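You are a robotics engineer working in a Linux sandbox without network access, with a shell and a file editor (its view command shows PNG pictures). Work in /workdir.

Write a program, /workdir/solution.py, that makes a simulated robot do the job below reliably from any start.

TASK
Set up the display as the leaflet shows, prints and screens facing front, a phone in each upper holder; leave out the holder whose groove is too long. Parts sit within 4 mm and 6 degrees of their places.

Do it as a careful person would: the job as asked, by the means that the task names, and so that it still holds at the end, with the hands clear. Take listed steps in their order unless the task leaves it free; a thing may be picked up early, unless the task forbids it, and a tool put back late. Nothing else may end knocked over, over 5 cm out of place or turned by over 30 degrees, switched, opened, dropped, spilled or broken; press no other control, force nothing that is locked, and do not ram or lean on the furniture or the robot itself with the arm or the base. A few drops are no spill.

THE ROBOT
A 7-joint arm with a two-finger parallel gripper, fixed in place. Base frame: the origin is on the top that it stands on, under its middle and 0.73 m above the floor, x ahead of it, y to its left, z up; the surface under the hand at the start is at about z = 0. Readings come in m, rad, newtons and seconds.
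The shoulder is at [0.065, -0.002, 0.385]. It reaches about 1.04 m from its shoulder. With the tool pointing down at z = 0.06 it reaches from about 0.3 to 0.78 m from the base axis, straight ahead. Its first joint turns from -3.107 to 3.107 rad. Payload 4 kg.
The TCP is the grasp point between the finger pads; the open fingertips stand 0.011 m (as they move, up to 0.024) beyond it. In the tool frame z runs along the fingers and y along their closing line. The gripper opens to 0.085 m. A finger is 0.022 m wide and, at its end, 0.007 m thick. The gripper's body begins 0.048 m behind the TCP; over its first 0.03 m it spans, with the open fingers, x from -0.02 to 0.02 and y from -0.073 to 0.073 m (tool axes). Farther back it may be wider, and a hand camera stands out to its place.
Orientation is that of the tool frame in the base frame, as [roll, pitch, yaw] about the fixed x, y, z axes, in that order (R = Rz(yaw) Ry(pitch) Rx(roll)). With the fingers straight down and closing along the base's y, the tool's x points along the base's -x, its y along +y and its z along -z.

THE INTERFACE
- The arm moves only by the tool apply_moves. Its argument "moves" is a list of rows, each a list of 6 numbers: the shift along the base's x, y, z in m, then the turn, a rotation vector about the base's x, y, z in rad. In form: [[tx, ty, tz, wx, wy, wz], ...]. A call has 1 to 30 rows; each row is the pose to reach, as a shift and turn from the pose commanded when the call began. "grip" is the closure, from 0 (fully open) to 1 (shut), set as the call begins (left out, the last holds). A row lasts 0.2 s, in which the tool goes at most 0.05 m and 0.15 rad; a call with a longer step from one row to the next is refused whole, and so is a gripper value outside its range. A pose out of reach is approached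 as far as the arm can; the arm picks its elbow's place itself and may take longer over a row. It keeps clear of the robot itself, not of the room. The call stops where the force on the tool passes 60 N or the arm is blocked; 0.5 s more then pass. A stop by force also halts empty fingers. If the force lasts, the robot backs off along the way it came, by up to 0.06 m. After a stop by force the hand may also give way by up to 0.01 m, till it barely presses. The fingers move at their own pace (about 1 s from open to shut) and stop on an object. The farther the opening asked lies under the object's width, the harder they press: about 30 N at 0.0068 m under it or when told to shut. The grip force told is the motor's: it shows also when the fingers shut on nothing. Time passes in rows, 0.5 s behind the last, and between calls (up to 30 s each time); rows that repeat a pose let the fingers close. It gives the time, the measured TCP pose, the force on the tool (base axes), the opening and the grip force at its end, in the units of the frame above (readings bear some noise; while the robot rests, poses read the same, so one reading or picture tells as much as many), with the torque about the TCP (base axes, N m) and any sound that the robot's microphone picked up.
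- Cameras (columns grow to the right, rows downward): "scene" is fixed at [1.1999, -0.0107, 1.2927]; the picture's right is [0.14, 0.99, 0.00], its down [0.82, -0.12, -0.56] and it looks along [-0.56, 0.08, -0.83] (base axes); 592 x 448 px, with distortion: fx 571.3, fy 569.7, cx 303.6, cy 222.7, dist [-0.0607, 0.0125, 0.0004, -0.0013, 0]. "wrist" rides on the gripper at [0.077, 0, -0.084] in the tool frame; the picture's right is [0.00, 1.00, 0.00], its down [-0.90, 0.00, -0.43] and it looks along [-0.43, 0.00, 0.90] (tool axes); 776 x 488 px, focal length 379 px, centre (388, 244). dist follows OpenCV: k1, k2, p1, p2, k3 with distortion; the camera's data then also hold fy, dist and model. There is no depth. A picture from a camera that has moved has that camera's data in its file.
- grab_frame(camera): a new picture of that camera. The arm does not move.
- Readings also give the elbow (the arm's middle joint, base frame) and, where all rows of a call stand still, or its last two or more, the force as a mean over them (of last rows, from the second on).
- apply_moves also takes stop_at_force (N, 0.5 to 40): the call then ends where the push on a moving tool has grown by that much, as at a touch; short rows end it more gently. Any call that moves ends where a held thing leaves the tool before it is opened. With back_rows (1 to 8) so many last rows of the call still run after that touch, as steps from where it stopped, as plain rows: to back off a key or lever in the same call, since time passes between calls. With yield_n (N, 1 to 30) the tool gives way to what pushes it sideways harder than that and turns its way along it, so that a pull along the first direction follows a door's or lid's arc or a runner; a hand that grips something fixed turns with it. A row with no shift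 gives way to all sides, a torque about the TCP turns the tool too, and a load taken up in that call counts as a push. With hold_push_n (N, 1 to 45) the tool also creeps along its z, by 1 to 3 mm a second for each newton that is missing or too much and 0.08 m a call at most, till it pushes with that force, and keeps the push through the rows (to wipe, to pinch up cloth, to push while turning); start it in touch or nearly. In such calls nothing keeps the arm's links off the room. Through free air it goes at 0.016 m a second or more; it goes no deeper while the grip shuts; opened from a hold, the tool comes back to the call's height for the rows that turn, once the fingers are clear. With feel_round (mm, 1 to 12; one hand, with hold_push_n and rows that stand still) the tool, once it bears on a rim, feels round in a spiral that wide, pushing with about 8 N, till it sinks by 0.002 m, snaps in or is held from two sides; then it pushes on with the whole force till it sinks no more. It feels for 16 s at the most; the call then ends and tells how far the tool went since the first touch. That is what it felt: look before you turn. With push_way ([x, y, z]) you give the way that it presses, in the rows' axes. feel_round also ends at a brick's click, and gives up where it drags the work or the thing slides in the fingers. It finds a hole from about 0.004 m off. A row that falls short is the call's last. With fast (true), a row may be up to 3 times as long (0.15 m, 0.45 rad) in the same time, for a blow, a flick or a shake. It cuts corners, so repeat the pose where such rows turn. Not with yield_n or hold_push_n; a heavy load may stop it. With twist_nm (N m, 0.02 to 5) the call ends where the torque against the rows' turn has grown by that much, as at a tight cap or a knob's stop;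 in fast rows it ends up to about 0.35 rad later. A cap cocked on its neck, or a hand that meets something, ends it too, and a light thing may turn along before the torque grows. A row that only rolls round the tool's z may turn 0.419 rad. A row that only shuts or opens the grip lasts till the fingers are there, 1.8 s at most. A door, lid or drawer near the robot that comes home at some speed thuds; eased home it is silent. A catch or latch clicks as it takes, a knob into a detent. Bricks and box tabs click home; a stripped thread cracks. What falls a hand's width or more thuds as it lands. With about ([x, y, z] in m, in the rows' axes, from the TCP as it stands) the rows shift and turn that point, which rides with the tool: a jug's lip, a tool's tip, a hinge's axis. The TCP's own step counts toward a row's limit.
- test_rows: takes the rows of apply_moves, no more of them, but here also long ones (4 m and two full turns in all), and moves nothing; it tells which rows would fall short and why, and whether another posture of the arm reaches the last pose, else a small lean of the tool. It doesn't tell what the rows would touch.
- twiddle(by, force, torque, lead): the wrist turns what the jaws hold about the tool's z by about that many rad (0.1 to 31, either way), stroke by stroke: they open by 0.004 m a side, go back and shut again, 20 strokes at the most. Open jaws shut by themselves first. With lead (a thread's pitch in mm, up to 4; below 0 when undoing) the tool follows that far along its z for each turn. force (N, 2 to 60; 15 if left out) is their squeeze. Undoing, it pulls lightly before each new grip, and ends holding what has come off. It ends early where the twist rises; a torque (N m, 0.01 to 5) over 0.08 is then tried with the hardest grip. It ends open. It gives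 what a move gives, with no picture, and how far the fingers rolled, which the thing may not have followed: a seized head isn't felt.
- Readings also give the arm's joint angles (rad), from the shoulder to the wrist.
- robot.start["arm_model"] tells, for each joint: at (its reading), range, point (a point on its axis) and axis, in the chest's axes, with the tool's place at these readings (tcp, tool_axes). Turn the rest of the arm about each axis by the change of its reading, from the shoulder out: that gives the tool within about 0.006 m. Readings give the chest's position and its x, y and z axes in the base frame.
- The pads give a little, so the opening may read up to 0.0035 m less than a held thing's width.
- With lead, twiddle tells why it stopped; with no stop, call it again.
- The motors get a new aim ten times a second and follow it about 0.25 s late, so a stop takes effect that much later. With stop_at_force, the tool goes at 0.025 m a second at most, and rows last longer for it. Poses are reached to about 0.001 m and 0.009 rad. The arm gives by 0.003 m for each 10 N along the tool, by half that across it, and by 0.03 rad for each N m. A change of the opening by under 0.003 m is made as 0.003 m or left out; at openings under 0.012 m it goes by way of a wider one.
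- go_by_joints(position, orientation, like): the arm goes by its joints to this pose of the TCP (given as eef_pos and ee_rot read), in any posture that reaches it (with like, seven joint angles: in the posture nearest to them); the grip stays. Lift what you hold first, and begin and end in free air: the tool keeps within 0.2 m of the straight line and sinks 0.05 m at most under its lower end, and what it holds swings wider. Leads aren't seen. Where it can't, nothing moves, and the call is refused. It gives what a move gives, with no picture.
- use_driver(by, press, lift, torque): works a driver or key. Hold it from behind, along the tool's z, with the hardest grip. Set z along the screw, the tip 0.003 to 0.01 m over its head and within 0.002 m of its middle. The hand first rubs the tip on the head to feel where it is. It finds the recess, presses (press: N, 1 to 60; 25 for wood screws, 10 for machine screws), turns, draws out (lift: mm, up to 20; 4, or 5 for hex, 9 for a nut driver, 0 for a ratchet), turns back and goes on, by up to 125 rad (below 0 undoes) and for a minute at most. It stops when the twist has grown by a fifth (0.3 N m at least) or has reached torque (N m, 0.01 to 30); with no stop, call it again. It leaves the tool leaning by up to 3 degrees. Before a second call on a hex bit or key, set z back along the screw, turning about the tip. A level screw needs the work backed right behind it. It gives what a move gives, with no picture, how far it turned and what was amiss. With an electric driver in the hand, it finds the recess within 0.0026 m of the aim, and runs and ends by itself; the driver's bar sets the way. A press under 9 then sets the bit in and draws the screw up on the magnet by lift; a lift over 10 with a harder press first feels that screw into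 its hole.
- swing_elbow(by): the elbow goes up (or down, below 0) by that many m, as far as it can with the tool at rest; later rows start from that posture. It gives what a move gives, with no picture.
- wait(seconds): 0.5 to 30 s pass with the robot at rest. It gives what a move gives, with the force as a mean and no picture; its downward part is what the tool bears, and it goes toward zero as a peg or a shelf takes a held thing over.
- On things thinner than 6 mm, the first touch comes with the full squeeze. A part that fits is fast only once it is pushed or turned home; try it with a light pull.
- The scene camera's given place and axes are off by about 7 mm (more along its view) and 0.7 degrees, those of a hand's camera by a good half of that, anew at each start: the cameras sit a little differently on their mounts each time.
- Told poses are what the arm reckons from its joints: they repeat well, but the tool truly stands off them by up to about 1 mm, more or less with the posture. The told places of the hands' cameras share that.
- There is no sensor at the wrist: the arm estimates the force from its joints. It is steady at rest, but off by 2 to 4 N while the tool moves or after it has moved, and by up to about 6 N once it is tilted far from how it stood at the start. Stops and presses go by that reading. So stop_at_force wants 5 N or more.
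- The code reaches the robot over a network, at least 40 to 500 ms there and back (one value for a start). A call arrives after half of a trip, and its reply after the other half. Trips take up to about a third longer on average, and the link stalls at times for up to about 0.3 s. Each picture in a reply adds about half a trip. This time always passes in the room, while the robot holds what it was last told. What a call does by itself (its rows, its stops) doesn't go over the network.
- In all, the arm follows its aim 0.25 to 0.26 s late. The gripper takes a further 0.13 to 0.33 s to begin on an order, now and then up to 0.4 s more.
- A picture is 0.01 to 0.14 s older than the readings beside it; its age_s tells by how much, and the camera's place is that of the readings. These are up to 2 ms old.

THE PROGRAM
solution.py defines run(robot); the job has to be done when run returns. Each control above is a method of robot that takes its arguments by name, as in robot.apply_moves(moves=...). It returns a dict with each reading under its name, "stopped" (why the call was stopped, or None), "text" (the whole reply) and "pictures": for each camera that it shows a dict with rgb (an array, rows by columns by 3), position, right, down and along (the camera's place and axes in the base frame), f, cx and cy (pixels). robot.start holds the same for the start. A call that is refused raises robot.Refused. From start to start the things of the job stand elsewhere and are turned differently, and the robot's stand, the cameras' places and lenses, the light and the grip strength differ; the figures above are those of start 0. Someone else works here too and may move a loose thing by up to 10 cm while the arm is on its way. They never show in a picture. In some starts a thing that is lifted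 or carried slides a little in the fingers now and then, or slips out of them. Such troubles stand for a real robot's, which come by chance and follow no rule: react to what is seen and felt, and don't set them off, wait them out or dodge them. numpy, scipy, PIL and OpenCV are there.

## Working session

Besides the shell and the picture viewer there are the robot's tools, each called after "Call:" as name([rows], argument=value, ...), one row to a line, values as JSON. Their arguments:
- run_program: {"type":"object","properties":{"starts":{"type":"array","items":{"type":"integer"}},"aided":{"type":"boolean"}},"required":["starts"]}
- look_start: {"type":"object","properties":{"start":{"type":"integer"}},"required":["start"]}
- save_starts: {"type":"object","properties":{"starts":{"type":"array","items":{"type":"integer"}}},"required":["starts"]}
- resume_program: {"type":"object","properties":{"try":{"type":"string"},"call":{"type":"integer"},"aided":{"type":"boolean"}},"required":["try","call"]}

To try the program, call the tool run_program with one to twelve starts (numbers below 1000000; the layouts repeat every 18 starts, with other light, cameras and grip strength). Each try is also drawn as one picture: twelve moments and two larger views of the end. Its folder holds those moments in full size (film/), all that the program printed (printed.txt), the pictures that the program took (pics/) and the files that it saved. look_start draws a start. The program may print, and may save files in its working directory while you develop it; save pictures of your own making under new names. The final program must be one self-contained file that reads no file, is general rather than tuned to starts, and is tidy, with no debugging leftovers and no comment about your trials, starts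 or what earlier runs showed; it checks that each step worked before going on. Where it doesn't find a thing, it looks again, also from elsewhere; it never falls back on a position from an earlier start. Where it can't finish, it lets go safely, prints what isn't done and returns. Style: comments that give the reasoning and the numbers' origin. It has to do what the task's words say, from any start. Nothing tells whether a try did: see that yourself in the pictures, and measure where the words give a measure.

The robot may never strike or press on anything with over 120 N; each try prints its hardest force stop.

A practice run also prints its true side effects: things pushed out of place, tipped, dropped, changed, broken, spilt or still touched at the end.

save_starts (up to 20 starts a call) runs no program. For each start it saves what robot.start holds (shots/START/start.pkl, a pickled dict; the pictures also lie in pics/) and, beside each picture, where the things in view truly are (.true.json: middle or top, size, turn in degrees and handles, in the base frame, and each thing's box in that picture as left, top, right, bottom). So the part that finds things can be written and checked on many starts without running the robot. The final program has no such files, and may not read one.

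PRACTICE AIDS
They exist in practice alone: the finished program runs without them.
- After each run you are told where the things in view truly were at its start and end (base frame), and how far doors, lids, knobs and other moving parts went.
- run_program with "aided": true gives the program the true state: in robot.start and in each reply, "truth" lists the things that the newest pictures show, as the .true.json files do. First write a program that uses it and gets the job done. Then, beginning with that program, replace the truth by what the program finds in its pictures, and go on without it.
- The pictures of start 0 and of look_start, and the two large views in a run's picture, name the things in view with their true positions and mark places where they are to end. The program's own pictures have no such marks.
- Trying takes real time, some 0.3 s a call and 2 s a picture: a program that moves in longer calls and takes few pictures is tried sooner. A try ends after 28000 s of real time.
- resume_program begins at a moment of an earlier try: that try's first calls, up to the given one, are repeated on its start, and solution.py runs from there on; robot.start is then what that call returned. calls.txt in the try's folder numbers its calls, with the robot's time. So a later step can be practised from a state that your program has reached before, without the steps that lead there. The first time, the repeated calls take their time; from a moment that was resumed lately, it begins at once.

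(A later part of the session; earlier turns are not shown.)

```bash
cd /workdir; cat dev/src/20_shapes.py dev/src/40_arm.py
```

```text
# --------------------------------------------------------------------------------- shapes

# Kinds of edge: any change, dark to bright, a bright line, and the rim of a felt-lined pad.
ANY, STEP, LINE, FELT = range(4)


class Shape:
    """Convex solids, which hide things and get in the way, and the edges a camera sees."""

    def __init__(self):
        self.corners = []               # of each solid
        self.planes = []                # of each solid: outward normals and offsets
        self.edges = np.zeros((0, 8))   # samples: point, direction, kind, weight; none if it is rounded
        self.skin = np.zeros((0, 3))    # points all over the surface

    def prism(self, profile, left, right, spacing=5):
        """Adds a solid with a convex, anticlockwise profile in (y, z), from x = left to right."""
        profile = np.array(profile, float)
        sides = np.roll(profile, -1, 0) - profile
        normals = np.c_[np.zeros(len(sides)), sides[:, 1], -sides[:, 0]] / norm(sides, axis=1)[:, None]
        self.planes.append(np.r_[np.c_[normals, -(normals[:, 1:] * profile).sum(1)],
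                                 [[-1, 0, 0, left], [1, 0, 0, -right]]])
        self.corners.append(np.array([(x, y, z) for x in (left, right) for y, z in profile]))
        rim = np.concatenate([np.linspace(a, a + side, int(norm(side) / spacing) + 1, endpoint=False)
                              for a, side in zip(profile, sides)])
        rings = int(np.ptp(profile, axis=0).min() / 2 / spacing) + 1
        face = np.concatenate([rim + (rim.mean(0) - rim) * k / rings for k in range(1, rings + 1)])
        layers = [(x, rim) for x in np.linspace(left, right, int((right - left) / spacing) + 2)]
        self.skin = np.concatenate([self.skin] + [np.c_[np.full(len(points), x), points]
                                                  for x, points in layers + [(left, face), (right, face)]])
        return self

    def box(self, xs, ys, zs, spacing=5):
        (left, right), (front, back), (low, high) = sorted(xs), sorted(ys), sorted(zs)
        return self.prism([(front, low), (back, low), (back, high), (front, high)], left, right, spacing)

    def block(self, middle, size, spacing=5):
        """Adds a box that stands on the point `middle`."""
        (x, y, z), (width, depth, height) = middle, size
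        return self.box((x - width / 2, x + width / 2), (y - depth / 2, y + depth / 2), (z, z + height), spacing)

    def line(self, start, end, kind=ANY):
        """Adds an edge. A short one weighs as much as a long one, for it tells as much."""
        start, end = np.array(start, float), np.array(end, float)
        length = norm(end - start)
        count = int(np.clip(length / 2.5, min(7, max(1, length - 2)), 30))
        points = start + np.outer(np.arange(1, count + 1) / (count + 1), end - start)
        about = [*(end - start) / length, kind, 1 / max(count, 7)]
        self.edges = np.r_[self.edges, np.c_[points, np.tile(about, (count, 1))]]
        return self

    def outline(self, corners, kind=ANY):
        for start, end in zip(corners, corners[1:] + corners[:1]):
            self.line(start, end, kind)
        return self

    def rectangle(self, middle, size, kind=ANY):
        (x, y, z), (width, depth) = middle, size
        return self.outline([(x + i * width / 2, y + j * depth / 2, z)
                             for i, j in ((-1, -1), (1, -1), (1, 1), (-1, 1))], kind)

    def circle(self, middle, diameter, kind=ANY):
        return self.outline([np.add(middle, (diameter / 2 * np.cos(a), diameter / 2 * np.sin(a), 0))
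                             for a in np.radians(np.arange(0, 360, 30))], kind)

    def plate(self, size, inset=0):
        """Adds a box on the origin with its twelve edges, which show `inset` if they are rounded."""
        width, depth, height = np.subtract(size, 2 * inset)
        for i, j in product((-0.5, 0.5), repeat=2):
            self.line((i * width, j * depth, inset), (i * width, j * depth, inset + height))
        self.rectangle((0, 0, inset), (width, depth)).rectangle((0, 0, inset + height), (width, depth))
        return self.block((0, 0, inset), (width, depth, height))

    def printed(self, size, half_width, start, end, kind):
        """Adds a rectangle on a plate's front. For a STEP, start is below if it is dark inside."""
        return self.outline([(i * half_width, -size[1] / 2, z)
                             for i, z in ((-1, start), (1, start), (1, end), (-1, end))], kind)


# The kit's measures, taken from calibrated close pictures; the depths by touch.
BOARD_TOP = 12                          # the ware board, on which the parts are laid out
PLINTH_SIZE = (300, 245, 18)
SHELF_SIZE = (300, 118, 12)
SIGN_BLOCK = (92, 28, 22)               # on the shelf's middle; it carries the sign's slot
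RISER_SIZE = (12, 90, 78)
PEG = (8, 11)                           # diameter and height, on the riser's top
SIGN_SIZE = (80, 6, 100)
TILE_SIZE = (48, 6, 30)
PHONE_SIZE = (71, 10, 146)
HOLDER_WIDTH, HOLDER_LENGTH, LONG_HOLDER_LENGTH = 60, 74, 86
PAD = (64, 78)                          # a holder's place: a felt-lined recess
PLINTH_Y = 20                           # the plinth stands this far behind the board's middle
RISER_X, RISER_Y = 135, 63.5
LOWER_X, LOWER_PAD_Y, LOWER_TILE_Y = 60, -50, -108
UPPER_X, UPPER_PAD_Y, UPPER_TILE_Y = 85, 12, -46
PAD_DEPTH, TILE_DEPTH, RISER_DEPTH, SIGN_DEPTH = 3, 8, 13, 14
PLAY = 1                                # by which a slot is wider and longer than its part

# The racks that are fixed to the ware board, from the board's middle.
RISER_RACKS = [(-255, 100), (-197, 100)]
SIGN_RACK = (-227.5, 5)
TILE_RACKS = [(-267.5, -70), (-192.5, -70), (-267.5, -130), (-192.5, -130)]
PHONE_RACKS = [(240, 115), (355, 115)]


def deck(size, pad_x, pad_y, tile_y):
    """What plinth and shelf share: a board with two pads and a tile's slot before each."""
    top = size[2]
    shape = Shape().block((0, 0, 0), size, 8).rectangle((0, 0, top), size[:2])
    for side in (-1, 1):
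        shape.rectangle((side * pad_x, pad_y, top), PAD, FELT)
        shape.rectangle((side * pad_x, tile_y, top), np.add(TILE_SIZE[:2], PLAY), STEP)
    return shape


def plinth_shape():
    shape = deck(PLINTH_SIZE, LOWER_X, LOWER_PAD_Y, LOWER_TILE_Y)
    for side in (-1, 1):
        shape.rectangle((side * RISER_X, RISER_Y, PLINTH_SIZE[2]), np.add(RISER_SIZE[:2], PLAY), STEP)
    return shape


def shelf_shape():
    shape = deck(SHELF_SIZE, UPPER_X, UPPER_PAD_Y, UPPER_TILE_Y).block((0, 0, SHELF_SIZE[2]), SIGN_BLOCK)
    top = SHELF_SIZE[2] + SIGN_BLOCK[2]
    shape.rectangle((0, 0, top), SIGN_BLOCK[:2]).rectangle((0, 0, top), np.add(SIGN_SIZE[:2], PLAY), STEP)
    for side in (-1, 1):
        shape.circle((side * RISER_X, 0, SHELF_SIZE[2]), PEG[0] + PLAY, STEP)
    return shape


def riser_shape():
    return Shape().plate(RISER_SIZE, 0.1).block((0, 0, RISER_SIZE[2]), (PEG[0], PEG[0], PEG[1]))


def holder_shape(length):
    """A clay slab rolled up at both ends: 21 x 28 mm in front, 34 x 41 mm behind. Its outline
    lies 0.4 mm inside the bumps of its glaze."""
    shape, side, end = Shape(), HOLDER_WIDTH / 2 - 0.4, length / 2 - 0.4
    angles = np.radians(np.arange(0, 360, 22.5))
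    for middle, half_length, half_height in ((10.5 - end, 10.5, 13.8), (end - 17, 17, 20.2)):
        fullness = np.where(np.sin(angles) < 0, 0.78, 0.95)   # the rolls are squarer below
        y, z = (np.sign(v) * np.abs(v) ** fullness for v in (np.cos(angles), np.sin(angles)))
        shape.prism(np.c_[middle + half_length * y, half_height * (1 + z)], -side, side)
    return shape.box((-side, side), (10.5 - end, end - 17), (0, 4.5))


def room_shape():
    """From the plinth: the table, and a wedge that holds the leaflet behind the ware board."""
    return (Shape().block((0, 0, -BOARD_TOP - 50), (3000, 3000, 50), 1000)
            .prism([(155, -BOARD_TOP), (480, -BOARD_TOP), (480, 265), (350, 265)], -700, -50, 40))


def board_shape():
    """The ware board and its racks, with the origin on its top."""
    shape = Shape().block((0, 0, -BOARD_TOP), (880, 350, BOARD_TOP), 100).rectangle((0, 0, 0), (880, 350))
    for places, size in ((RISER_RACKS, (27, 105, 12)), ([SIGN_RACK], (95, 21, 30)),
                         (TILE_RACKS, (63, 20, 8)), (PHONE_RACKS, (86, 25, 30))):
        for x, y in places:
            shape.block((x, y, 0), size, 100)
    return shape


PLINTH, SHELF, RISER, BOARD = plinth_shape(), shelf_shape(), riser_shape(), board_shape()
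SIGN = Shape().plate(SIGN_SIZE, 0.2).printed(SIGN_SIZE, 35.9, 20.3, 95.7, LINE)       # its white border
TILE = Shape().plate(TILE_SIZE, 0.2).printed(TILE_SIZE, 18.35, 25.4, 13.6, STEP)      # its white label
PHONE = (Shape().plate(PHONE_SIZE, 0.5).printed(PHONE_SIZE, 33, 2.6, 143.4, STEP)     # its dark glass
         .printed(PHONE_SIZE, 29.9, 138.6, 7.2, STEP))                                # and its lit screen
ROOM = room_shape()
# The robot's mounting plate, with the arm's foot and a mast on it.
ROBOT = (Shape().box((-120, 120), (-130, 215), (0, 102), 20).block((65, 0, 100), (100, 100, 350), 40)
         .block((-60, 165, 100), (80, 80, 900), 40))
HOLDER, LONG_HOLDER = holder_shape(HOLDER_LENGTH), holder_shape(LONG_HOLDER_LENGTH)
FULL_OPENING = 85


def fingertip(opening):
    """How far the tips stand beyond the TCP: 24 shut, 11 open; they swing on 57 mm links."""
    return 24 - 57.2 + np.sqrt(57.2 ** 2 - (opening / 2 - 5.6) ** 2)


def hand_shape(opening, known={}):
    """The hand in the tool's frame. A rib doubles each finger's thickness just behind its tip."""
    opening = round(float(opening) * 2) / 2
    if opening not in known:
        half, tip, shape = opening / 2, fingertip(opening), Shape()
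        for side in (-1, 1):
            shape.box((-11, 11), (side * half, side * (half + 7)), (tip - 38, tip), 4)
            shape.box((-8, 8), (side * (half + 7), side * (half + 14)), (tip - 40, tip - 4), 4)
            shape.box((-15, 15), (side * half, side * min(half + 34, 73)), (-48, tip - 38), 6)
        shape.box((-20, 20), (-73, 73), (-90, -48), 7)
        shape.box((-36, 36), (-36, 36), (-150, -78), 10)     # the gripper's round base
        shape.box((-42, 42), (-42, 42), (-320, -150), 20)    # the wrist
        shape.box((-88, -42), (-50, 50), (-225, -165), 15)   # a housing on the wrist
        shape.box((40, 92), (-23, 23), (-125, -76), 7)       # the camera
        shape.box((-54, 40), (-20, 20), (-110, -83), 7)      # its bracket, which stands out behind
        known[opening] = shape
    return known[opening]


Solid = namedtuple("Solid", "planes corners middle radius")


def solids_of(shape, where):
    back, solids = inv(where), []
    for planes, corners in zip(shape.planes, shape.corners):
        corners = put(where, corners)
        middle = corners.mean(0)
        solids.append(Solid(planes @ back, corners, middle, norm(corners - middle, axis=1).max()))
    return solids


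def clearance(points, solids, enough=40):
    """The least distance of the points from the solids (never too much), up to `enough`."""
    least, low, high = enough, points.min(0), points.max(0)
    for planes, corners, _, _ in solids:
        if (corners.min(0) < high + least).all() and (corners.max(0) > low - least).all():
            least = min(least, (planes[:, :3] @ points.T + planes[:, 3:]).max(0).min())
    return least


def hidden(points, eye, solids):
    """Which points the solids hide from the eye. A solid doesn't hide its own surface."""
    result = np.zeros(len(points), bool)
    for planes, *_ in solids:
        start = planes[:, :3] @ eye + planes[:, 3] + 0.3
        rate = (points - eye) @ planes[:, :3].T
        rate[np.abs(rate) < 1e-9] = 1e-9
        crossing = -start / rate
        enters = np.where(rate < 0, crossing, 0).max(1)
        leaves = np.where(rate > 0, crossing, 1).min(1)
        result |= (enters < np.minimum(leaves, 1)) & (enters > 0)
    return result


# ------------------------------------------------------------------------------------ arm

class Arm:
    """Moves the hand by rows, and keeps track of where it is and of how the wrist is wound."""

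    def __init__(self, robot):
        self.robot = robot
        self.read(robot.start)
        self.aim = self.at                      # where the last command should bring the hand
        model = robot.start["arm_model"]
        chest = np.array(robot.start["chest position"])
        shoulder, elbow, wrist, tcp = ((np.array(point) + chest) * 1000
                                       for point in (*model["point"][1::2], model["tcp"]))
        self.shoulder = shoulder
        self.upper_arm, self.forearm, self.hand = norm(elbow - shoulder), norm(wrist - elbow), norm(tcp - wrist)
        bend = model["range"][3][1]
        self.least_reach = np.sqrt(self.upper_arm ** 2 + self.forearm ** 2
                                   + 2 * self.upper_arm * self.forearm * np.cos(bend))
        self.most_reach = self.upper_arm + self.forearm - 12        # with the elbow still a little bent
        self.mount, self.balance = TOLD_MOUNT, np.ones(3)

    def read(self, reply):
        self.at = np.eye(4)
        self.at[:3, :3] = Rotation.from_euler("xyz", reply["ee_rot"]).as_matrix()
        self.at[:3, 3] = np.array(reply["eef_pos"]) * 1000
        self.opening = reply["width"] * 1000
        self.force = np.array(reply["force"])
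        self.joints = np.degrees(reply["joint angles"])
        self.stopped = reply["stopped"]

    def polar(self, tool):
        """Azimuth and radius of the wrist, the TCP's height, the hand's lean and its spin.

        Lean and spin count from the radial direction; at spin 0 the camera is on the far
        side and the last joint in the middle of its range.
        """
        wrist = tool[:3, 3] - self.hand * tool[:3, 2] - self.shoulder
        azimuth = np.degrees(np.arctan2(wrist[1], wrist[0]))
        local = pose(turn=(0, 0, -azimuth)) @ tool
        axis = np.cross((0, 0, 1), -local[:3, 2])
        lean = axis / max(norm(axis), 1e-9) * (180 - tilt_of(local))
        return np.array([azimuth, norm(wrist[:2]), tool[2, 3], *lean[:2], heading_of(pose(turn=-lean) @ local)])

    def from_polar(self, azimuth, radius, height, lean_x, lean_y, spin):
        tool = pose(turn=(0, 0, azimuth)) @ pose((radius, 0, 0), (lean_x, lean_y, 0)) @ pointing_down(spin)
        tool[:3, 3] += self.shoulder + self.hand * tool[:3, 2]
        tool[2, 3] = height
        return tool

    def ease(self, tool):
        """How well the arm reaches the pose: the margin, in mm, to being folded or stretched."""
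        reach = norm(tool[:3, 3] - self.hand * tool[:3, 2] - self.shoulder)
        return min(reach - self.least_reach, self.most_reach - reach)

    def in_reach(self, tool):
        """The pose, shifted to or from the shoulder's axis as far as the arm needs."""
        polar, height = self.polar(tool), (tool[:3, 3] - self.hand * tool[:3, 2] - self.shoulder)[2]
        polar[1] = np.clip(polar[1], *np.sqrt(np.maximum(np.square([self.least_reach, self.most_reach]) - height ** 2, 0)))
        return self.from_polar(*polar)

    def arc(self, start, end, bulge=0):
        """Poses round the shoulder from start to end; the wrist turns the way that unwinds it."""
        first, last = self.polar(start), self.polar(end)
        q = self.joints
        heading = q[0] - q[2] * np.cos(np.radians(q[1])) - q[4] * np.cos(np.radians(q[1] + q[3])) + q[6]
        wound = heading - self.polar(self.at)[0]
        if abs(first[5]) > 100:
            first[5] = wound + wrapped(first[5] - wound)
        if abs(last[5]) > 170 and abs(first[5]) > 100:
            last[5] = first[5] + wrapped(last[5] - first[5])
        change = np.abs(last - first)
        length = np.radians(change[0]) * max(first[1], last[1]) + change[1] + change[2] + np.pi * bulge
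        count = int(max(length / 25, (change[0] + change[3] + change[4] + change[5]) / 6)) + 1
        return [self.from_polar(*(first + (last - first) * share + (0, bulge * np.sin(np.pi * share), 0, 0, 0, 0)))
                for share in np.arange(1, count + 1) / count]

    @staticmethod
    def straight(start, end, step=25, angle_step=5):
        distance, angle = apart(start, end)
        count = int(max(distance / step, angle / angle_step)) + 1
        turn = twist(inv(start) @ end)[3:]
        poses = [start @ pose(turn=turn * k / count) for k in range(1, count + 1)]
        for k, each in enumerate(poses, 1):
            each[:3, 3] = start[:3, 3] + (end[:3, 3] - start[:3, 3]) * k / count
        return poses

    def rows(self, poses):
        """The poses as shifts and turns from the aim; the turns run on past half a circle."""
        rows, last = [], np.zeros(3)
        for each in poses:
            turn = Rotation.from_matrix(each[:3, :3] @ self.aim[:3, :3].T).as_rotvec()
            other = turn * (1 - 2 * np.pi / max(norm(turn), 1e-9))
            last = min(turn, other, key=lambda vector: norm(vector - last))
            rows.append([float(value) for value in (*(each[:3, 3] - self.aim[:3, 3]) / 1000, *last)])
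        return rows

    def follow(self, poses, opening=None, touching=False, **options):
        """Runs through the poses. Returns whether it got to the last one.

        In free air, half of the remaining error is put down to the arm's sag and lag, and
        is made up for in the next move.
        """
        if opening is not None:
            options["grip"] = float(np.clip(1 - opening / FULL_OPENING, 0, 1))
        # A row may be 50 mm and 8.6 degrees long.
        poses = [each for pair in zip([self.aim] + poses, poses) for each in self.straight(*pair, 48, 8)]
        for first in range(0, len(poses), 26):
            chunk = poses[first:first + 26]
            self.read(self.robot.apply_moves(moves=self.rows(chunk), **options))
            self.aim = chunk[-1]
            distance, angle = apart(self.aim, self.at)
            if self.stopped or distance > 4 or angle > 2.5:
                self.aim = self.at
                return False
        if not touching:
            self.aim = self.aim @ untwist(twist(inv(self.aim) @ self.at) / 2)
        return True

    def go(self, end, step=25, **options):
        return self.follow(self.straight(self.aim, end, step), **options)

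    def grip(self, opening):
        """Sets the opening and waits for the fingers, which take up to 1.8 s."""
        self.follow([self.aim], opening=opening, touching=True)
        for _ in range(3):
            before = self.opening
            self.follow([self.aim], touching=True)
            if abs(self.opening - before) < 0.3:
                break

    def look(self):
        picture = self.robot.grab_frame(camera="wrist")["pictures"]["wrist"]
        return View(picture, self.opening, self.mount, self.balance)

    def viewpoint(self, target, distance, heading, pitch=0):
        """The hand's pose that shows the target a little above the picture's middle, clear of
        the fingers. With a pitch of 25 degrees the camera looks straight down."""
        tool = pointing_down(heading) @ pose(turn=(0, pitch, 0))
        camera = tool @ self.mount
        tool[:3, 3] = target - put(camera, (0, -0.17 * distance, distance))
        return tool
```

```bash
cd /workdir; cat dev/src/30_vision.py
```

```text
# --------------------------------------------------------------------------------- vision

# The camera's told place on the tool (x to the picture's right, y down, z along the view).
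TOLD_MOUNT = pose((77, 0, -85), (0, -25.5, 0)) @ pose(turn=(0, 0, 90))


class View:
    """A picture of the hand's camera, with the pose and opening of the hand that took it."""

    def __init__(self, picture, opening, mount, balance=(1, 1, 1)):
        self.rgb = cv2.GaussianBlur(picture["rgb"].astype(np.float32), (0, 0), 0.6) * np.float32(balance)
        self.focal, self.centre = picture["f"], np.array([picture["cx"], picture["cy"]])
        told = np.eye(4)
        axes = np.column_stack([picture["right"], picture["down"], picture["along"]])
        told[:3, :3] = Rotation.from_matrix(axes).as_matrix()
        told[:3, 3] = np.array(picture["position"]) * 1000
        self.tool = told @ inv(TOLD_MOUNT)
        self.camera = self.tool @ mount
        self.fingers = solids_of(hand_shape(opening), self.tool)[:6]
        self.strengths, self.glazes, self.wood, self.load = {}, {}, [], []

    def project(self, points):
        """Pixels of points in the base frame; what is behind the camera lands far outside."""
        local = put(inv(self.camera), points)
        return self.focal * local[..., :2] / np.maximum(local[..., 2:], 1) + self.centre

    def shows(self, pixels, border=6):
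        return ((pixels > border) & (pixels < np.array(self.rgb.shape[1::-1]) - 1 - border)).all(-1)

    def cover(self, solids, grow=0):
        """The pixels that the solids cover."""
        mask = np.zeros(self.rgb.shape[:2], np.uint8)
        for solid in solids:
            pixels = np.clip(self.project(solid.corners), -20000, 20000)
            cv2.fillConvexPoly(mask, cv2.convexHull(np.round(pixels * 16).astype(np.int32)), 1, shift=4)
        return cv2.dilate(mask, np.ones((2 * grow + 1,) * 2, np.uint8)) > 0

    def image(self, glaze):
        """What edges are sought in: the picture, or its likeness to a holder's glaze."""
        return np.dstack([self.glaze(glaze) * 40 + 100] * 3) if glaze else self.rgb

    def edge_strengths(self, glaze):
        """For each of eight directions, how clear an edge is at each pixel (0 to 1)."""
        if glaze not in self.strengths:
            smooth = cv2.GaussianBlur(self.image(glaze), (0, 0), 1.0)
            level = cv2.blur(smooth.mean(2), (9, 9)) + (150 if glaze else 25)
            dx, dy = (cv2.Sobel(smooth, cv2.CV_32F, i, 1 - i) / 8 for i in (1, 0))
            xx, xy, yy = (dx * dx).sum(2), (dx * dy).sum(2), (dy * dy).sum(2)
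            self.strengths[glaze] = []
            for angle in np.arange(8) * np.pi / 8:
                c, s = np.float32(np.cos(angle)), np.float32(np.sin(angle))
                across = np.sqrt(np.abs(c * c * xx + 2 * c * s * xy + s * s * yy))
                along = np.sqrt(np.abs(s * s * xx - 2 * c * s * xy + c * c * yy))
                self.strengths[glaze].append(np.tanh(np.maximum(across - along, 0) / level * 16))
        return self.strengths[glaze]

    def glaze(self, colour):
        """How much each pixel looks like the colour: from -1 on wood over 0 on grey to 1.

        Ratios of the channels don't change with shade. Grey and all kinds of wood lie on one
        line in them; yellow is on one side of it, red and purple are on the other.
        """
        if colour not in self.glazes:
            level = np.log(self.rgb + 6)
            red, blue = level[..., 0] - level[..., 1], level[..., 2] - level[..., 1]
            aside, grey = red + 0.58 * blue, np.tanh((0.11 - np.hypot(red, blue)) / 0.04)
            if colour == "white":
                lit = level[..., 1] - np.percentile(level[::4, ::4, 1], 85) + 0.9    # felt is darker
                likeness = np.minimum(grey, np.tanh(lit / 0.15))
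                likeness[~self.cover(self.wood) & (likeness > 0)] *= 0.1             # the table is grey too
                likeness = cv2.morphologyEx(likeness, cv2.MORPH_OPEN, np.ones((3, 3), np.uint8))
            else:
                margin = {"yellow": np.minimum(-aside - 0.07, red + 0.03), "red": np.minimum(aside - 0.2, 0.12 - blue),
                          "purple": np.minimum(aside - 0.2, blue - 0.05)}[colour]
                likeness = np.maximum(np.tanh(margin / 0.06), (grey - 1) / 2)        # glare is grey
            self.glazes[colour] = cv2.morphologyEx(likeness, cv2.MORPH_CLOSE, np.ones((5, 5), np.uint8))
        return self.glazes[colour]


class Samples(namedtuple("Samples", "points pixels normals kinds weights")):
    """Points of a shape in its own frame, and where and which way they lie in a picture."""

    def only(self, chosen):
        return Samples(*(column[chosen] for column in self))


def edge_samples(view, shape, where):
    points = put(where, shape.edges[:, :3])
    pixels = view.project(points)
    along = view.project(put(where, shape.edges[:, :3] + shape.edges[:, 3:6])) - pixels
    length = norm(along, axis=1)
    normals = np.c_[-along[:, 1], along[:, 0]] / np.maximum(length, 0.25)[:, None]
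    # Where a pad's wall faces the camera, the felt's edge and the rim can't be told apart.
    wall = ((pixels - view.project(points - (0, 0, PAD_DEPTH))) * normals).sum(1)
    seen = view.shows(pixels) & (length > 0.25) & ((shape.edges[:, 6] != FELT) | (wall < 0.8))
    seen[seen] = ~hidden(points[seen], view.camera[:3, 3], solids_of(shape, where))
    return Samples(shape.edges[:, :3], pixels, normals, *shape.edges[:, 6:].T).only(seen)


def outline_samples(view, shape, where):
    points, normals = [], []
    for corners in shape.corners:
        pixels = view.project(put(where, corners)).astype(np.float32)
        ring = cv2.convexHull(pixels, returnPoints=False)[:, 0]
        for start, end in zip(ring, np.roll(ring, -1)):
            side = pixels[end] - pixels[start]
            count = int(min(norm(side) / 4 + 0.7, 25))
            for share in (np.arange(count) + 0.5) / max(count, 1):
                points.append(corners[start] + share * (corners[end] - corners[start]))
                normals.append(np.array([-side[1], side[0]]) / norm(side))
    points, normals = np.reshape(points, (-1, 3)), np.reshape(normals, (-1, 2))
    pixels = view.project(put(where, points))
    seen = view.shows(pixels)
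    beside = np.round(pixels[seen] - 2.5 * normals[seen]).astype(int)
    seen[seen] = ~view.cover(solids_of(shape, where))[beside[:, 1], beside[:, 0]]
    return Samples(points, pixels, normals, np.full(len(points), STEP), np.ones(len(points))).only(seen)


def visible(view, part, where, others):
    """The samples of the part's edges, or of a holder's outline, that nothing hides."""
    samples = (outline_samples if part.glaze else edge_samples)(view, part.shape, where)
    return samples.only(~hidden(put(where, samples.points), view.camera[:3, 3], view.fingers + view.load + others))


def crowded(pixels, normals, limit=3.0):
    """Which samples have a second edge so close beside them that the two blur into one."""
    offset = pixels[None] - pixels[:, None]
    across = np.abs((offset * normals[:, None]).sum(2))
    return ((across > 0.4) & (across < limit) & (norm(offset, axis=2) < 9)
            & (np.abs(normals @ normals.T) > 0.95)).any(1)


def snap(image, pixels, normals, kinds, reach):
    """How far along each normal the clearest edge of its kind lies, and whether there is one."""
    step, span = 0.25, 3
    offsets = np.arange(-reach - 3, reach + 3.01, step)
    tangents = np.c_[normals[:, 1], -normals[:, 0]]
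    profile = 0
    for shift in (-1.5, -0.5, 0.5, 1.5):
        at = (pixels + shift * tangents)[:, None] + offsets[:, None] * normals[:, None]
        profile = profile + cv2.remap(image, at.astype(np.float32), None, cv2.INTER_CUBIC,
                                      borderMode=cv2.BORDER_REPLICATE) / 4
    # Wood is bright in red and green; felt and shade are not, even where they glare.
    bright = profile[..., :2].sum(2) * 0.8

    def at(values, shift):
        return values[:, 11 + shift:len(offsets) - 11 + shift]

    rise = at(bright, span) - at(bright, -span)
    ridge = at(bright, 0) - (at(bright, 10) + at(bright, -10)) / 2
    change = norm(at(profile, span) - at(profile, -span), axis=2)
    strength = np.choose(kinds.astype(int)[:, None], [change, rise, ridge, rise])
    offsets = offsets[11:-11]
    peak = (strength[:, 1:-1] >= strength[:, :-2]) & (strength[:, 1:-1] >= strength[:, 2:])
    nearness = 1 - 0.5 * (offsets[1:-1] / reach) ** 2
    index = (strength[:, 1:-1] * peak * nearness).argmax(1) + 1
    rows = np.arange(len(index))
    before, top, after = (strength[rows, index + k] for k in (-1, 0, 1))
    between = np.clip((before - after) / np.minimum(2 * (before - 2 * top + after), -1e-6), -1, 1)
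    return offsets[index] + step * between, peak[rows, index - 1] & (top > 1.5 + 0.04 * profile.mean((1, 2)))


def match(view, part, where, others, reach):
    """The part's samples that are found in the picture, at their pixels there, and all tried."""
    tried = visible(view, part, where, others)
    if not part.glaze:
        tried = tried.only(~crowded(tried.pixels, tried.normals))
    if not len(tried.points):
        return tried, tried
    shift, found = snap(view.image(part.glaze), tried.pixels, tried.normals, tried.kinds, reach)
    return tried._replace(pixels=tried.pixels + shift[:, None] * tried.normals).only(found), tried


def slopes(view, frame, points, pixels, normals):
    """The matched points' misses in pixels, and how a twist in `frame` changes them."""
    to_camera = inv(view.camera) @ frame
    local = put(to_camera, points)
    flat = local[:, :2] / local[:, 2:]
    misses = ((view.focal * flat + view.centre - pixels) * normals).sum(1)
    pull = np.c_[normals, -(normals * flat).sum(1)] * view.focal / local[:, 2:] @ to_camera[:3, :3]
    return misses, np.c_[pull, np.radians(np.cross(points, pull))]


Fit = namedtuple("Fit", "offset share count")


def refine(views, frames, part, guess, others, spread, start=np.zeros(6), reaches=(4, 2.5, 1.5)):
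    """Fits the part to the views, in each of which it stands near `frame @ guess`.

    The frame is the hand for a held part, and the expected pose for one that stands.
    `spread` tells how far the part may be off along and about the frame's axes.
    Gives the twist found, the share of the edges that agree with it, and their samples' number.
    """
    spread, offset = np.maximum(spread, 1e-3), np.array(start, float)
    if part.glaze:                                  # its bumps are up to 1 mm high
        distance = norm((frames[0] @ guess - views[0].camera)[:3, 3])
        reaches = np.multiply(reaches, 1 + 0.7 * views[0].focal / distance)
    for reach in reaches:
        found, tried = zip(*[match(view, part, frame @ untwist(offset) @ guess, others, reach)
                             for view, frame in zip(views, frames)])
        if sum(len(each.points) for each in found) < 8:
            return Fit(offset, 0, 0)
        for _ in range(4):
            parts = [slopes(view, frame @ untwist(offset), put(guess, each.points), each.pixels, each.normals)
                     for view, frame, each in zip(views, frames, found)]
            misses, rates = (np.concatenate(column) for column in zip(*parts))
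            # Seen from near, the drawing's own error of 0.15 mm outweighs the picture's.
            weight = 1 / (1 + (misses / (reach / 3.5)) ** 2) / (0.5 + 0.25 * (rates[:, :3] ** 2).sum(1))
            step = np.linalg.solve(rates.T * weight @ rates + np.diag(spread ** -2.0),
                                   -rates.T @ (weight * misses) - offset / spread ** 2)
            offset = twist(untwist(offset) @ untwist(step))
    found, tried = (np.concatenate([each.weights for each in column]) for column in (found, tried))
    agree = np.abs(misses + rates @ step) < reach * 0.5 + 0.15 * norm(rates[:, :3], axis=1)
    return Fit(offset, found[agree].sum() / tried.sum(), len(tried))


def lattice(spans, steps):
    """All twists within the spans, at these steps."""
    return np.array(list(product(*[np.arange(-(span // step), span // step + 0.5) * step
                                   for span, step in zip(spans, steps)])))


def search(view, frame, part, guess, others, twists, slack=2, keep=3):
    """The twists at which the part's edges lie best on the picture's, within `slack` pixels."""
    samples = visible(view, part, frame @ guess, others)
    if len(samples.points) < 8:
        return []
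    samples = samples.only(np.searchsorted(np.cumsum(samples.weights) / samples.weights.sum(), np.arange(0.005, 1, 0.01)))
    points = put(guess, samples.points)
    direction = np.round(np.arctan2(*samples.normals.T[::-1]) / np.pi * 8).astype(int) % 8
    kernel = np.ones((2 * slack + 1,) * 2, np.uint8)
    maps = np.array([cv2.blur(cv2.dilate(each, kernel), (3, 3)) for each in view.edge_strengths(part.glaze)])
    turns = Rotation.from_rotvec(np.radians(twists[:, 3:])).as_matrix()
    pixels = view.project(put(frame, points @ turns.transpose(0, 2, 1) + twists[:, None, :3]))
    inside = view.shows(pixels, 1)
    column, row = np.where(inside[..., None], pixels + 0.5, 0).astype(int).transpose(2, 0, 1)
    score = np.where(inside, maps[direction, row, column], 0.3).mean(1)
    best = []
    for _ in range(keep):
        index = score.argmax()
        best.append(twists[index])
        score[norm(pixels - pixels[index], axis=2).mean(1) < 2 * slack] = -1
    return best


def fit(views, frames, part, guess, others, near, far, twists, margin):
    """The fit near the guess, unless one at another of the twists is better by the margin."""
    best = refine(views, frames, part, guess, others, near)
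    needed = best.share + margin
    if needed < 1:
        for start in search(views[-1], frames[-1], part, guess, others, twists, keep=4):
            if (other := refine(views, frames, part, guess, others, far, start)).share > needed:
                best, needed = other, other.share
    return best


def calibrate(views, part, poses):
    """The camera's true place on the tool, and the plinth's pose, from views of the plinth.

    `poses` are the plinth's as fitted to each view alone. The views are taken with the hand
    turned different ways, so they agree only with the true mount. Each view may also be off
    by the arm's own error, about 0.5 mm and 0.05 degrees.
    """
    matches = [match(view, part, where, [], 2)[0][:3] for view, where in zip(views, poses)]
    mount = inv(views[0].tool) @ views[0].camera
    plinth = pose((*poses[0][:2, 3], BOARD_TOP), (0, 0, heading_of(poses[0])))
    spread = np.r_[[8] * 3, [1] * 3, 50, 50, 0.2, 0.02, 0.02, 10, ([0.5] * 3 + [0.05] * 3) * len(views)]
    offset = np.zeros(len(spread))
    for scale in (50, 10, 2, 0.6, 0.6, 0.6):
        normal, pull = np.diag(spread ** -2.0), -offset / spread ** 2
        where = plinth @ untwist(offset[6:12])
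        for k, (view, (points, pixels, normals)) in enumerate(zip(views, matches)):
            own = slice(12 + 6 * k, 18 + 6 * k)
            view.camera = view.tool @ untwist(offset[own]) @ mount @ untwist(offset[:6])
            rates = np.zeros((len(points), len(spread)))
            misses, rates[:, 6:12] = slopes(view, where, points, pixels, normals)
            for columns, frame in ((slice(0, 6), view.camera), (own, view.tool)):
                rates[:, columns] = -slopes(view, frame, put(inv(frame) @ where, points), pixels, normals)[1]
            weight = 1 / (1 + (misses / scale) ** 2)
            normal += rates.T * weight @ rates
            pull -= rates.T @ (weight * misses)
        offset += np.linalg.solve(normal, pull)
    mount = mount @ untwist(offset[:6])
    for view in views:
        view.camera = view.tool @ mount
    return mount, plinth @ untwist(offset[6:12])


def from_above(view, image, height, middle, size, scale):
    """The image as a map of the plane z = height round `middle`, and where it is known."""
    steps = (np.arange(size) - (size - 1) / 2) * scale
    x, y = np.meshgrid(middle[0] + steps, middle[1] + steps)
    pixels = view.project(np.dstack([x, y, np.full_like(x, height)])).astype(np.float32)
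    free = np.ones(image.shape[:2], np.float32)
    free[int(image.shape[0] * 0.6):] = 0                      # the fingers' part of the picture
    free[:int(image.shape[0] * 0.8), int(view.centre[0] - 100):int(view.centre[0] + 100)] = 1
    return (cv2.remap(image, pixels, None, cv2.INTER_LINEAR),
            cv2.remap(free, pixels, None, cv2.INTER_NEAREST) > 0, np.dstack([x, y]))


def spot_deck(view, size, pad_x, pad_y, count=3):
    """Likely poses of the plinth or the shelf: orange wood with two grey pads at their distance."""
    scale, top = 4, BOARD_TOP + size[2]
    smooth = cv2.GaussianBlur(view.rgb, (0, 0), 1.5)
    warmth = (smooth[..., 0] - smooth[..., 2]) / (smooth[..., 0] + smooth[..., 2] + 60)
    eye, along = view.camera[:3, 3], view.camera[:3, 2]
    warmth, known, places = from_above(view, warmth, top, eye + along * (top - eye[2]) / along[2], 300, scale)
    warmth[~known] = np.median(warmth[known])
    half = 42
    x, y = np.meshgrid(*[np.arange(-half, half + 1.0) * scale] * 2)
    found = []
    for heading in range(0, 360, 4):
        u, v = put(pose(turn=(0, 0, -heading)), np.dstack([x, y, 0 * x])).transpose(2, 0, 1)[:2]
        wood = (np.abs(u) < size[0] / 2) & (np.abs(v) < size[1] / 2)
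        pads = (np.abs(np.abs(u) - pad_x) < PAD[0] / 2) & (np.abs(v - pad_y) < PAD[1] / 2)
        rim = wood & (np.abs(np.abs(u) - pad_x) < PAD[0] / 2 + 25) & (np.abs(v - pad_y) < PAD[1] / 2 + 25) & ~pads
        # Each pad has to stand out by itself, so the weaker of the two counts.
        score = np.minimum(*[cv2.filter2D(warmth, -1, np.float32((rim & side) / (rim & side).sum()
                                                                 - (pads & side) / (pads & side).sum()))
                             for side in (u < 0, u > 0)])
        row, column = np.unravel_index(score.argmax(), score.shape)
        found.append((score[row, column], pose((*places[row, column], BOARD_TOP), (0, 0, heading))))
    best = []
    for _, where in sorted(found, key=lambda entry: -entry[0]):
        if all(apart(where, other)[0] > 30 or apart(where, other)[1] > 15 for other in best):
            best.append(where)
    return best[:count]


def spot_colour(views, colour, middle, level, count=3):
    """Likely places of holders on this level: where all views that show a spot see the colour."""
    scale, total, weight = 4, 0, 0.3
    for view in views:
        likeness, known, places = from_above(view, view.glaze(colour), level + 20, middle, 300, scale)
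        total, weight = total + likeness * known, weight + known
    score = cv2.GaussianBlur(np.float32(total / weight), (0, 0), 15 / scale)
    found = []
    while len(found) < count and score.max() > 0.2:
        place = places[np.unravel_index(score.argmax(), score.shape)]
        found.append(pose((*place, level)))
        score[norm(places - place, axis=2) < 50] = -1
    return found


def evidence(view, colour, where, others):
    """The likeness to the colour, but 0 where the fingers or other things are in front."""
    eye = view.camera[:3, 3]
    nearer = [solid for solid in others
              if solid.radius < 120 and norm(solid.middle - eye) < norm(where[:3, 3] - eye) - 30]
    return view.glaze(colour) * ~view.cover(view.fingers + nearer, 2)


def search_outline(views, colour, shape, guesses, others, span=18):
    """For each guess, the shift along the table at which the shape covers most of the colour."""
    shifts = lattice((span, span, 0), (2, 2, 1))
    maps = [cv2.copyMakeBorder(evidence(view, colour, guesses[0], others), *[80] * 4, cv2.BORDER_CONSTANT)
            for view in views]
    found = []
    for guess in guesses:
        solids, score = solids_of(shape, guess), np.zeros(len(shifts))
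        middle = np.mean([solid.middle for solid in solids], axis=0)
        for view, likeness in zip(views, maps):
            cover = view.cover(solids).astype(np.uint8)
            x, y, width, height = cv2.boundingRect(cover)
            if width:
                sums = cv2.matchTemplate(likeness[y:y + height + 160, x:x + width + 160],
                                         np.float32(cover[y:y + height, x:x + width]), cv2.TM_CCORR)
                column, row = np.clip(view.project(middle + shifts) - view.project(middle) + 80.5, 0, 160).astype(int).T
                score += sums[row, column]
        found.append((score.max(), pose(shifts[score.argmax()]) @ guess))
    return [where for _, where in sorted(found, key=lambda entry: -entry[0])]


def covered(views, colour, shape, where, others):
    """The sum of the evidence under the shape, and the number of pixels that bear on it."""
    values = np.concatenate([evidence(view, colour, where, others)[view.cover(solids_of(shape, where))]
                             for view in views])
    return values.sum(), np.count_nonzero(values)
```

```bash
cd /workdir; grep -n "purple\|TROUBLE\|down" runs/034_start53/notes.txt | sed -n 1,90p; cat dev/t20.py; cat dev/hook.py | head -80
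```

```text
19:25 holder purple True 0.73 0.97 [299.7 -128.5 0.25 -0.01 0.02 0.01] [11627, 10750, 10750, 8954, 8161, 8161]
26:28 tiles ('white', 'red', 'yellow', 'purple')
34:43 down [0.00 0.00 0.00] [0.20 0.06 0.77] [0.21 -0.11 0.16] [0.80 -0.30 1.10]
45:63 down [0.00 0.00 0.00] [0.18 0.55 0.12] [0.34 -0.19 -0.40] [-2.20 -0.70 1.70]
51:69 TROUBLE shelf it is not where it was
62:87 down [0.00 0.00 0.00] [0.28 -0.18 0.09] [-0.03 -0.32 -0.03] [1.00 -0.50 -3.20]
73:106 down [0.00 0.00 0.00] [-0.04 -0.34 0.18] [-0.23 -0.07 0.04] [0.70 -0.40 2.50]
116:203 down [0.00 0.00 0.00] [-0.42 0.00 0.16] [0.12 0.07 -0.19] [1.20 -0.80 -2.20]
120:207 restage purple holder 13.45 10.45 None
121:207 grasp purple holder 13.45 [8.73 -0.78 26.4] -176.65 40.17
122:211 fit purple holder [-0.11 0.10 -0.25 0.07 0.05 0.16] 0.98 167
124:217 held purple holder [-0.91 0.41 0.64 -0.14 0.12 0.12] 0.89 184
125:220 held purple holder [-0.58 0.12 0.42 -0.12 0.11 -0.02] 0.91 185
126:223 held purple holder [-0.61 -0.01 0.50 -0.09 0.12 0.02] 0.89 186
128:227 down [0.00 0.00 0.00] [1.80 -1.32 1.75] [0.27 0.40 -0.22] [-1.90 1.00 1.50]
130:231 fit purple holder [1.21 -1.51 0.07 0.00 -0.01 0.63] 0.81 121
131:231 rests purple holder [1.21 -1.51 0.07 0.00 -0.01 0.63] [1.94 0.63]
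139:248 down [0.00 0.00 0.00] [0.10 -0.74 0.18] [0.00 0.31 0.15] [-1.20 -0.70 0.40]
150:269 down [0.00 0.00 0.00] [-0.06 0.02 0.44] [-0.16 0.02 0.07] [0.40 -1.00 0.60]
161:288 down [0.00 0.00 0.00] [0.09 0.41 0.03] [-0.22 -0.17 0.17] [-0.30 -0.90 -0.90]
165:292 grasp purple name tile 0.48 [0.00 -2.90 36.7] -90.00 12.00
166:294 fit purple name tile [-1.02 1.45 -0.01 0.02 -0.01 0.30] 1.00 96
168:300 held purple name tile [-0.76 0.40 -0.31 -0.04 -0.09 -0.01] 0.85 129
169:303 held purple name tile [-0.04 0.03 -0.09 -0.01 0.08 0.01] 0.93 129
170:305 held purple name tile [-0.06 0.02 0.00 -0.00 0.03 0.00] 0.97 129
172:308 down [0.00 0.00 0.00] [0.38 0.71 -0.04] [0.13 0.16 0.08] [-0.60 -1.20 1.60]
174:312 fit purple name tile [0.10 0.10 -0.00 0.21 -0.00 0.16] 0.99 96
175:312 rests purple name tile [0.10 0.10 -0.00 0.21 -0.00 0.16] [0.11 0.26]
183:328 down [0.00 0.00 0.00] [-0.20 0.37 0.15] [0.29 0.26 0.00] [-0.90 -0.20 -0.90]
194:347 down [0.00 0.00 0.00] [-0.61 0.60 -0.16] [0.21 0.04 0.06] [0.20 -1.10 -0.10]
205:357 fit purple holder [2.71 -0.93 0.48 1.09 -3.01 -0.61] 0.69 192
206:357 rests purple holder [2.71 -0.93 0.48 1.09 -3.01 -0.61] [2.15 3.26]
213:357 fit purple name tile [0.26 -0.67 0.01 -0.84 0.00 0.15] 0.96 158
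214:357 rests purple name tile [0.26 -0.67 0.01 -0.84 0.00 0.15] [0.52 0.85]
226:374 down [0.00 0.00 0.00] [0.67 -0.25 0.07] [-0.08 -0.43 0.16] [0.60 -1.20 0.80]
237:396 down [0.00 0.00 0.00] [0.69 -0.55 0.93] [-0.07 -0.20 0.09] [1.30 -2.00 1.80]
248:417 down [0.00 0.00 0.00] [0.55 -0.42 1.34] [-0.25 -0.19 -0.27] [2.40 -1.10 0.60]
259:438 down [0.00 0.00 0.00] [0.15 0.61 0.95] [0.16 -0.07 -0.05] [1.80 -2.10 0.90]
270:459 down [0.00 0.00 0.00] [0.49 0.37 1.29] [0.07 -0.07 0.10] [2.00 -2.80 0.00]
281:480 down [0.00 0.00 0.00] [-0.23 -0.44 0.91] [-0.05 0.16 -0.28] [1.70 -1.50 -0.60]
292:501 down [0.00 0.00 0.00] [-0.58 0.59 1.12] [0.33 0.18 -0.28] [0.60 -1.10 1.40]
303:522 down [0.00 0.00 0.00] [-0.62 -0.08 1.31] [0.04 0.12 -0.03] [1.80 -2.30 2.30]
314:543 down [0.00 0.00 0.00] [0.06 0.63 1.06] [0.28 0.11 -0.00] [1.90 -2.20 1.30]
325:564 down [0.00 0.00 0.00] [0.36 0.17 1.37] [0.01 -0.14 0.06] [0.20 -0.80 1.90]
336:585 down [0.00 0.00 0.00] [-0.66 -0.54 0.95] [-0.17 0.27 0.14] [2.30 -1.80 0.70]
347:606 down [0.00 0.00 0.00] [-0.08 0.66 1.04] [0.19 0.01 -0.27] [1.60 -2.20 1.50]
358:627 down [0.00 0.00 0.00] [-0.45 -0.51 1.38] [-0.05 0.21 -0.10] [1.50 -3.60 1.10]
369:638 fit purple holder [0.40 -0.22 0.03 -0.00 -0.00 2.27] 0.73 96
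370:638 rests purple holder [0.40 -0.22 0.03 -0.00 -0.00 2.27] [0.46 2.27]
377:638 fit purple name tile [0.18 -0.56 0.00 -0.56 0.00 0.04] 0.98 159
378:638 rests purple name tile [0.18 -0.56 0.00 -0.56 0.00 0.04] [0.45 0.56]
from lib import *
log=load(sys.argv[1]); a,b=int(sys.argv[2]),int(sys.argv[3])
for i in range(a,b+1):
    n,k,r=log[i]
    print(i,n,{x:y for x,y in k.items() if x!='moves'},len(k.get('moves',[])), np.array(k['moves'][-1][:3])*1e3 if 'moves' in k else '', np.array(r.get('eef_pos',[0]))*1e3, r.get('force'), r.get('wrist_torque'), r.get('width'), r.get('clock'), (r.get('stopped') or '')[:300])
    for t in r.get('truth') or []:
        if len(sys.argv)>4 and sys.argv[4] in t['name']: print('     ',t['name'],t['centre'],t['yaw'],t['tilt'])
import pickle as _pickle, time as _time, traceback as _tb
class _Recorder:
    def __init__(s, robot):
        s._r=robot; s.start=robot.start; s.Refused=robot.Refused; s.log=[('start',{},s._slim(robot.start))]; s.truth={}
    def _slim(s,r):
        r=dict(r)
        if r.get('pictures'):
            r['pictures']={c:dict(p,rgb=cv2.imencode('.png',p['rgb'])[1]) for c,p in r['pictures'].items()}
        return r
    def __getattr__(s,name):
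        def call(**kw):
            try: r=getattr(s._r,name)(**kw)
            except s.Refused as e:
                s.log.append((name,kw,{'refused':str(e)})); note('REFUSED',str(e)[:200]); raise
            s.log.append((name,kw,s._slim(r)))
            if r.get('stopped') and 'as much as was asked' not in r['stopped']: note('STOP',r['stopped'][:200])
            for l in r.get('text','').split('\n'):
                if 'sound' in l or 'hear' in l: note('SOUND',l[:150])
            if 'elbow' in r and r['elbow'][2]<.5: note('LOW ELBOW',np.degrees(r['joint angles']))
            return r
        return call
_run=run
def run(robot):
    global RECORDER
    rec=RECORDER=_Recorder(robot); NOTES.clear(); CALLS[0]=lambda:len(rec.log)-1
    np.set_printoptions(suppress=True,precision=2,linewidth=200)
    try: _run(rec)
    except Exception: print(_tb.format_exc()[-500:])
    finally:
        _pickle.dump(rec.log,open('rec.pkl','wb')); open('notes.txt','w').write('\n'.join(NOTES)+'\n')
```

```bash
cd /workdir/dev; python3 events.py 034_start53 | head -80; python3 verdict.py 034_start53
```

```text
== 034_start53 640
  68 MOVED display shelf [ 312. -493.   29.] 180.0 0 -> [ 265. -493.   29.] -180.0 0 hand at 272 97
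  124 MOVED green sign [ 234. -126.  165.] 90.0 5 -> [ 229. -126.  165.] 90.0 0 hand at 58 59
  143 MOVED green sign [ 226. -126.  165.] 90.0 5 -> [ 230. -126.  165.] 90.0 0 hand at 59 58
  162 MOVED green sign [ 234. -126.  165.] 90.0 5 -> [ 229. -126.  165.] 90.0 0 hand at 58 58
  181 MOVED green sign [ 226. -126.  165.] 90.0 5 -> [ 231. -126.  165.] 90.0 1 hand at 58 58
  241 IN HAND white phone holder [3.2 0.8 4.1] w 59.2 z 86.0 tilt 0 3
  341 IN HAND red name tile [-0.5  0.4  2.4] w 48.0 z 83.0 tilt 0 0
  376 IN HAND dummy phone [-3.1 -0.1  2. ] w 76.4 z 179.0 tilt 17 20
  398 IN HAND dummy phone [-4.4  0.3  2.9] w 76.4 z 180.0 tilt 15 21
  419 IN HAND dummy phone [-4.6  0.2  5.1] w 76.4 z 180.0 tilt 15 22
  440 IN HAND dummy phone [-4.2  0.1  3.8] w 76.4 z 181.0 tilt 16 20
  461 IN HAND dummy phone [-5.   1.4  5.8] w 76.4 z 180.0 tilt 15 22
  482 IN HAND dummy phone [-4.9  0.2  4.2] w 76.4 z 180.0 tilt 16 21
  503 IN HAND dummy phone [-5.7  0.1  4.5] w 76.4 z 180.0 tilt 16 21
  524 IN HAND dummy phone [-6.3  0.1  3.5] w 76.4 z 181.0 tilt 16 21
  545 IN HAND dummy phone [-4.5  0.1  4.9] w 76.4 z 180.0 tilt 16 21
  565 MOVED purple phone holder [217. -39. 126.] 0.0 3 -> [219. -39. 125.] 1.0 0 hand at 113 114
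  566 IN HAND dummy phone [-4.8 -0.6  5.9] w 76.4 z 179.0 tilt 16 21
  587 IN HAND dummy phone [-5.4 -1.4  6.2] w 76.4 z 179.0 tilt 16 22
  608 IN HAND dummy phone [-5.4 -0.8  5.6] w 76.4 z 179.0 tilt 16 22
  631 MOVED dummy phone [207. -42. 182.] 90.0 16 -> [202. -41. 179.] 92.0 21 hand at 56 103
== 034_start53 640 yellow phone holder [-2.  -1.5  0. ] yaw 0 tilt 0; yellow name tile [-1.  -2.5  0. ] yaw 0 tilt 0; dummy phone [-2. -2.  0.] yaw 0 tilt 20
    69 TROUBLE shelf it is not where it was
```

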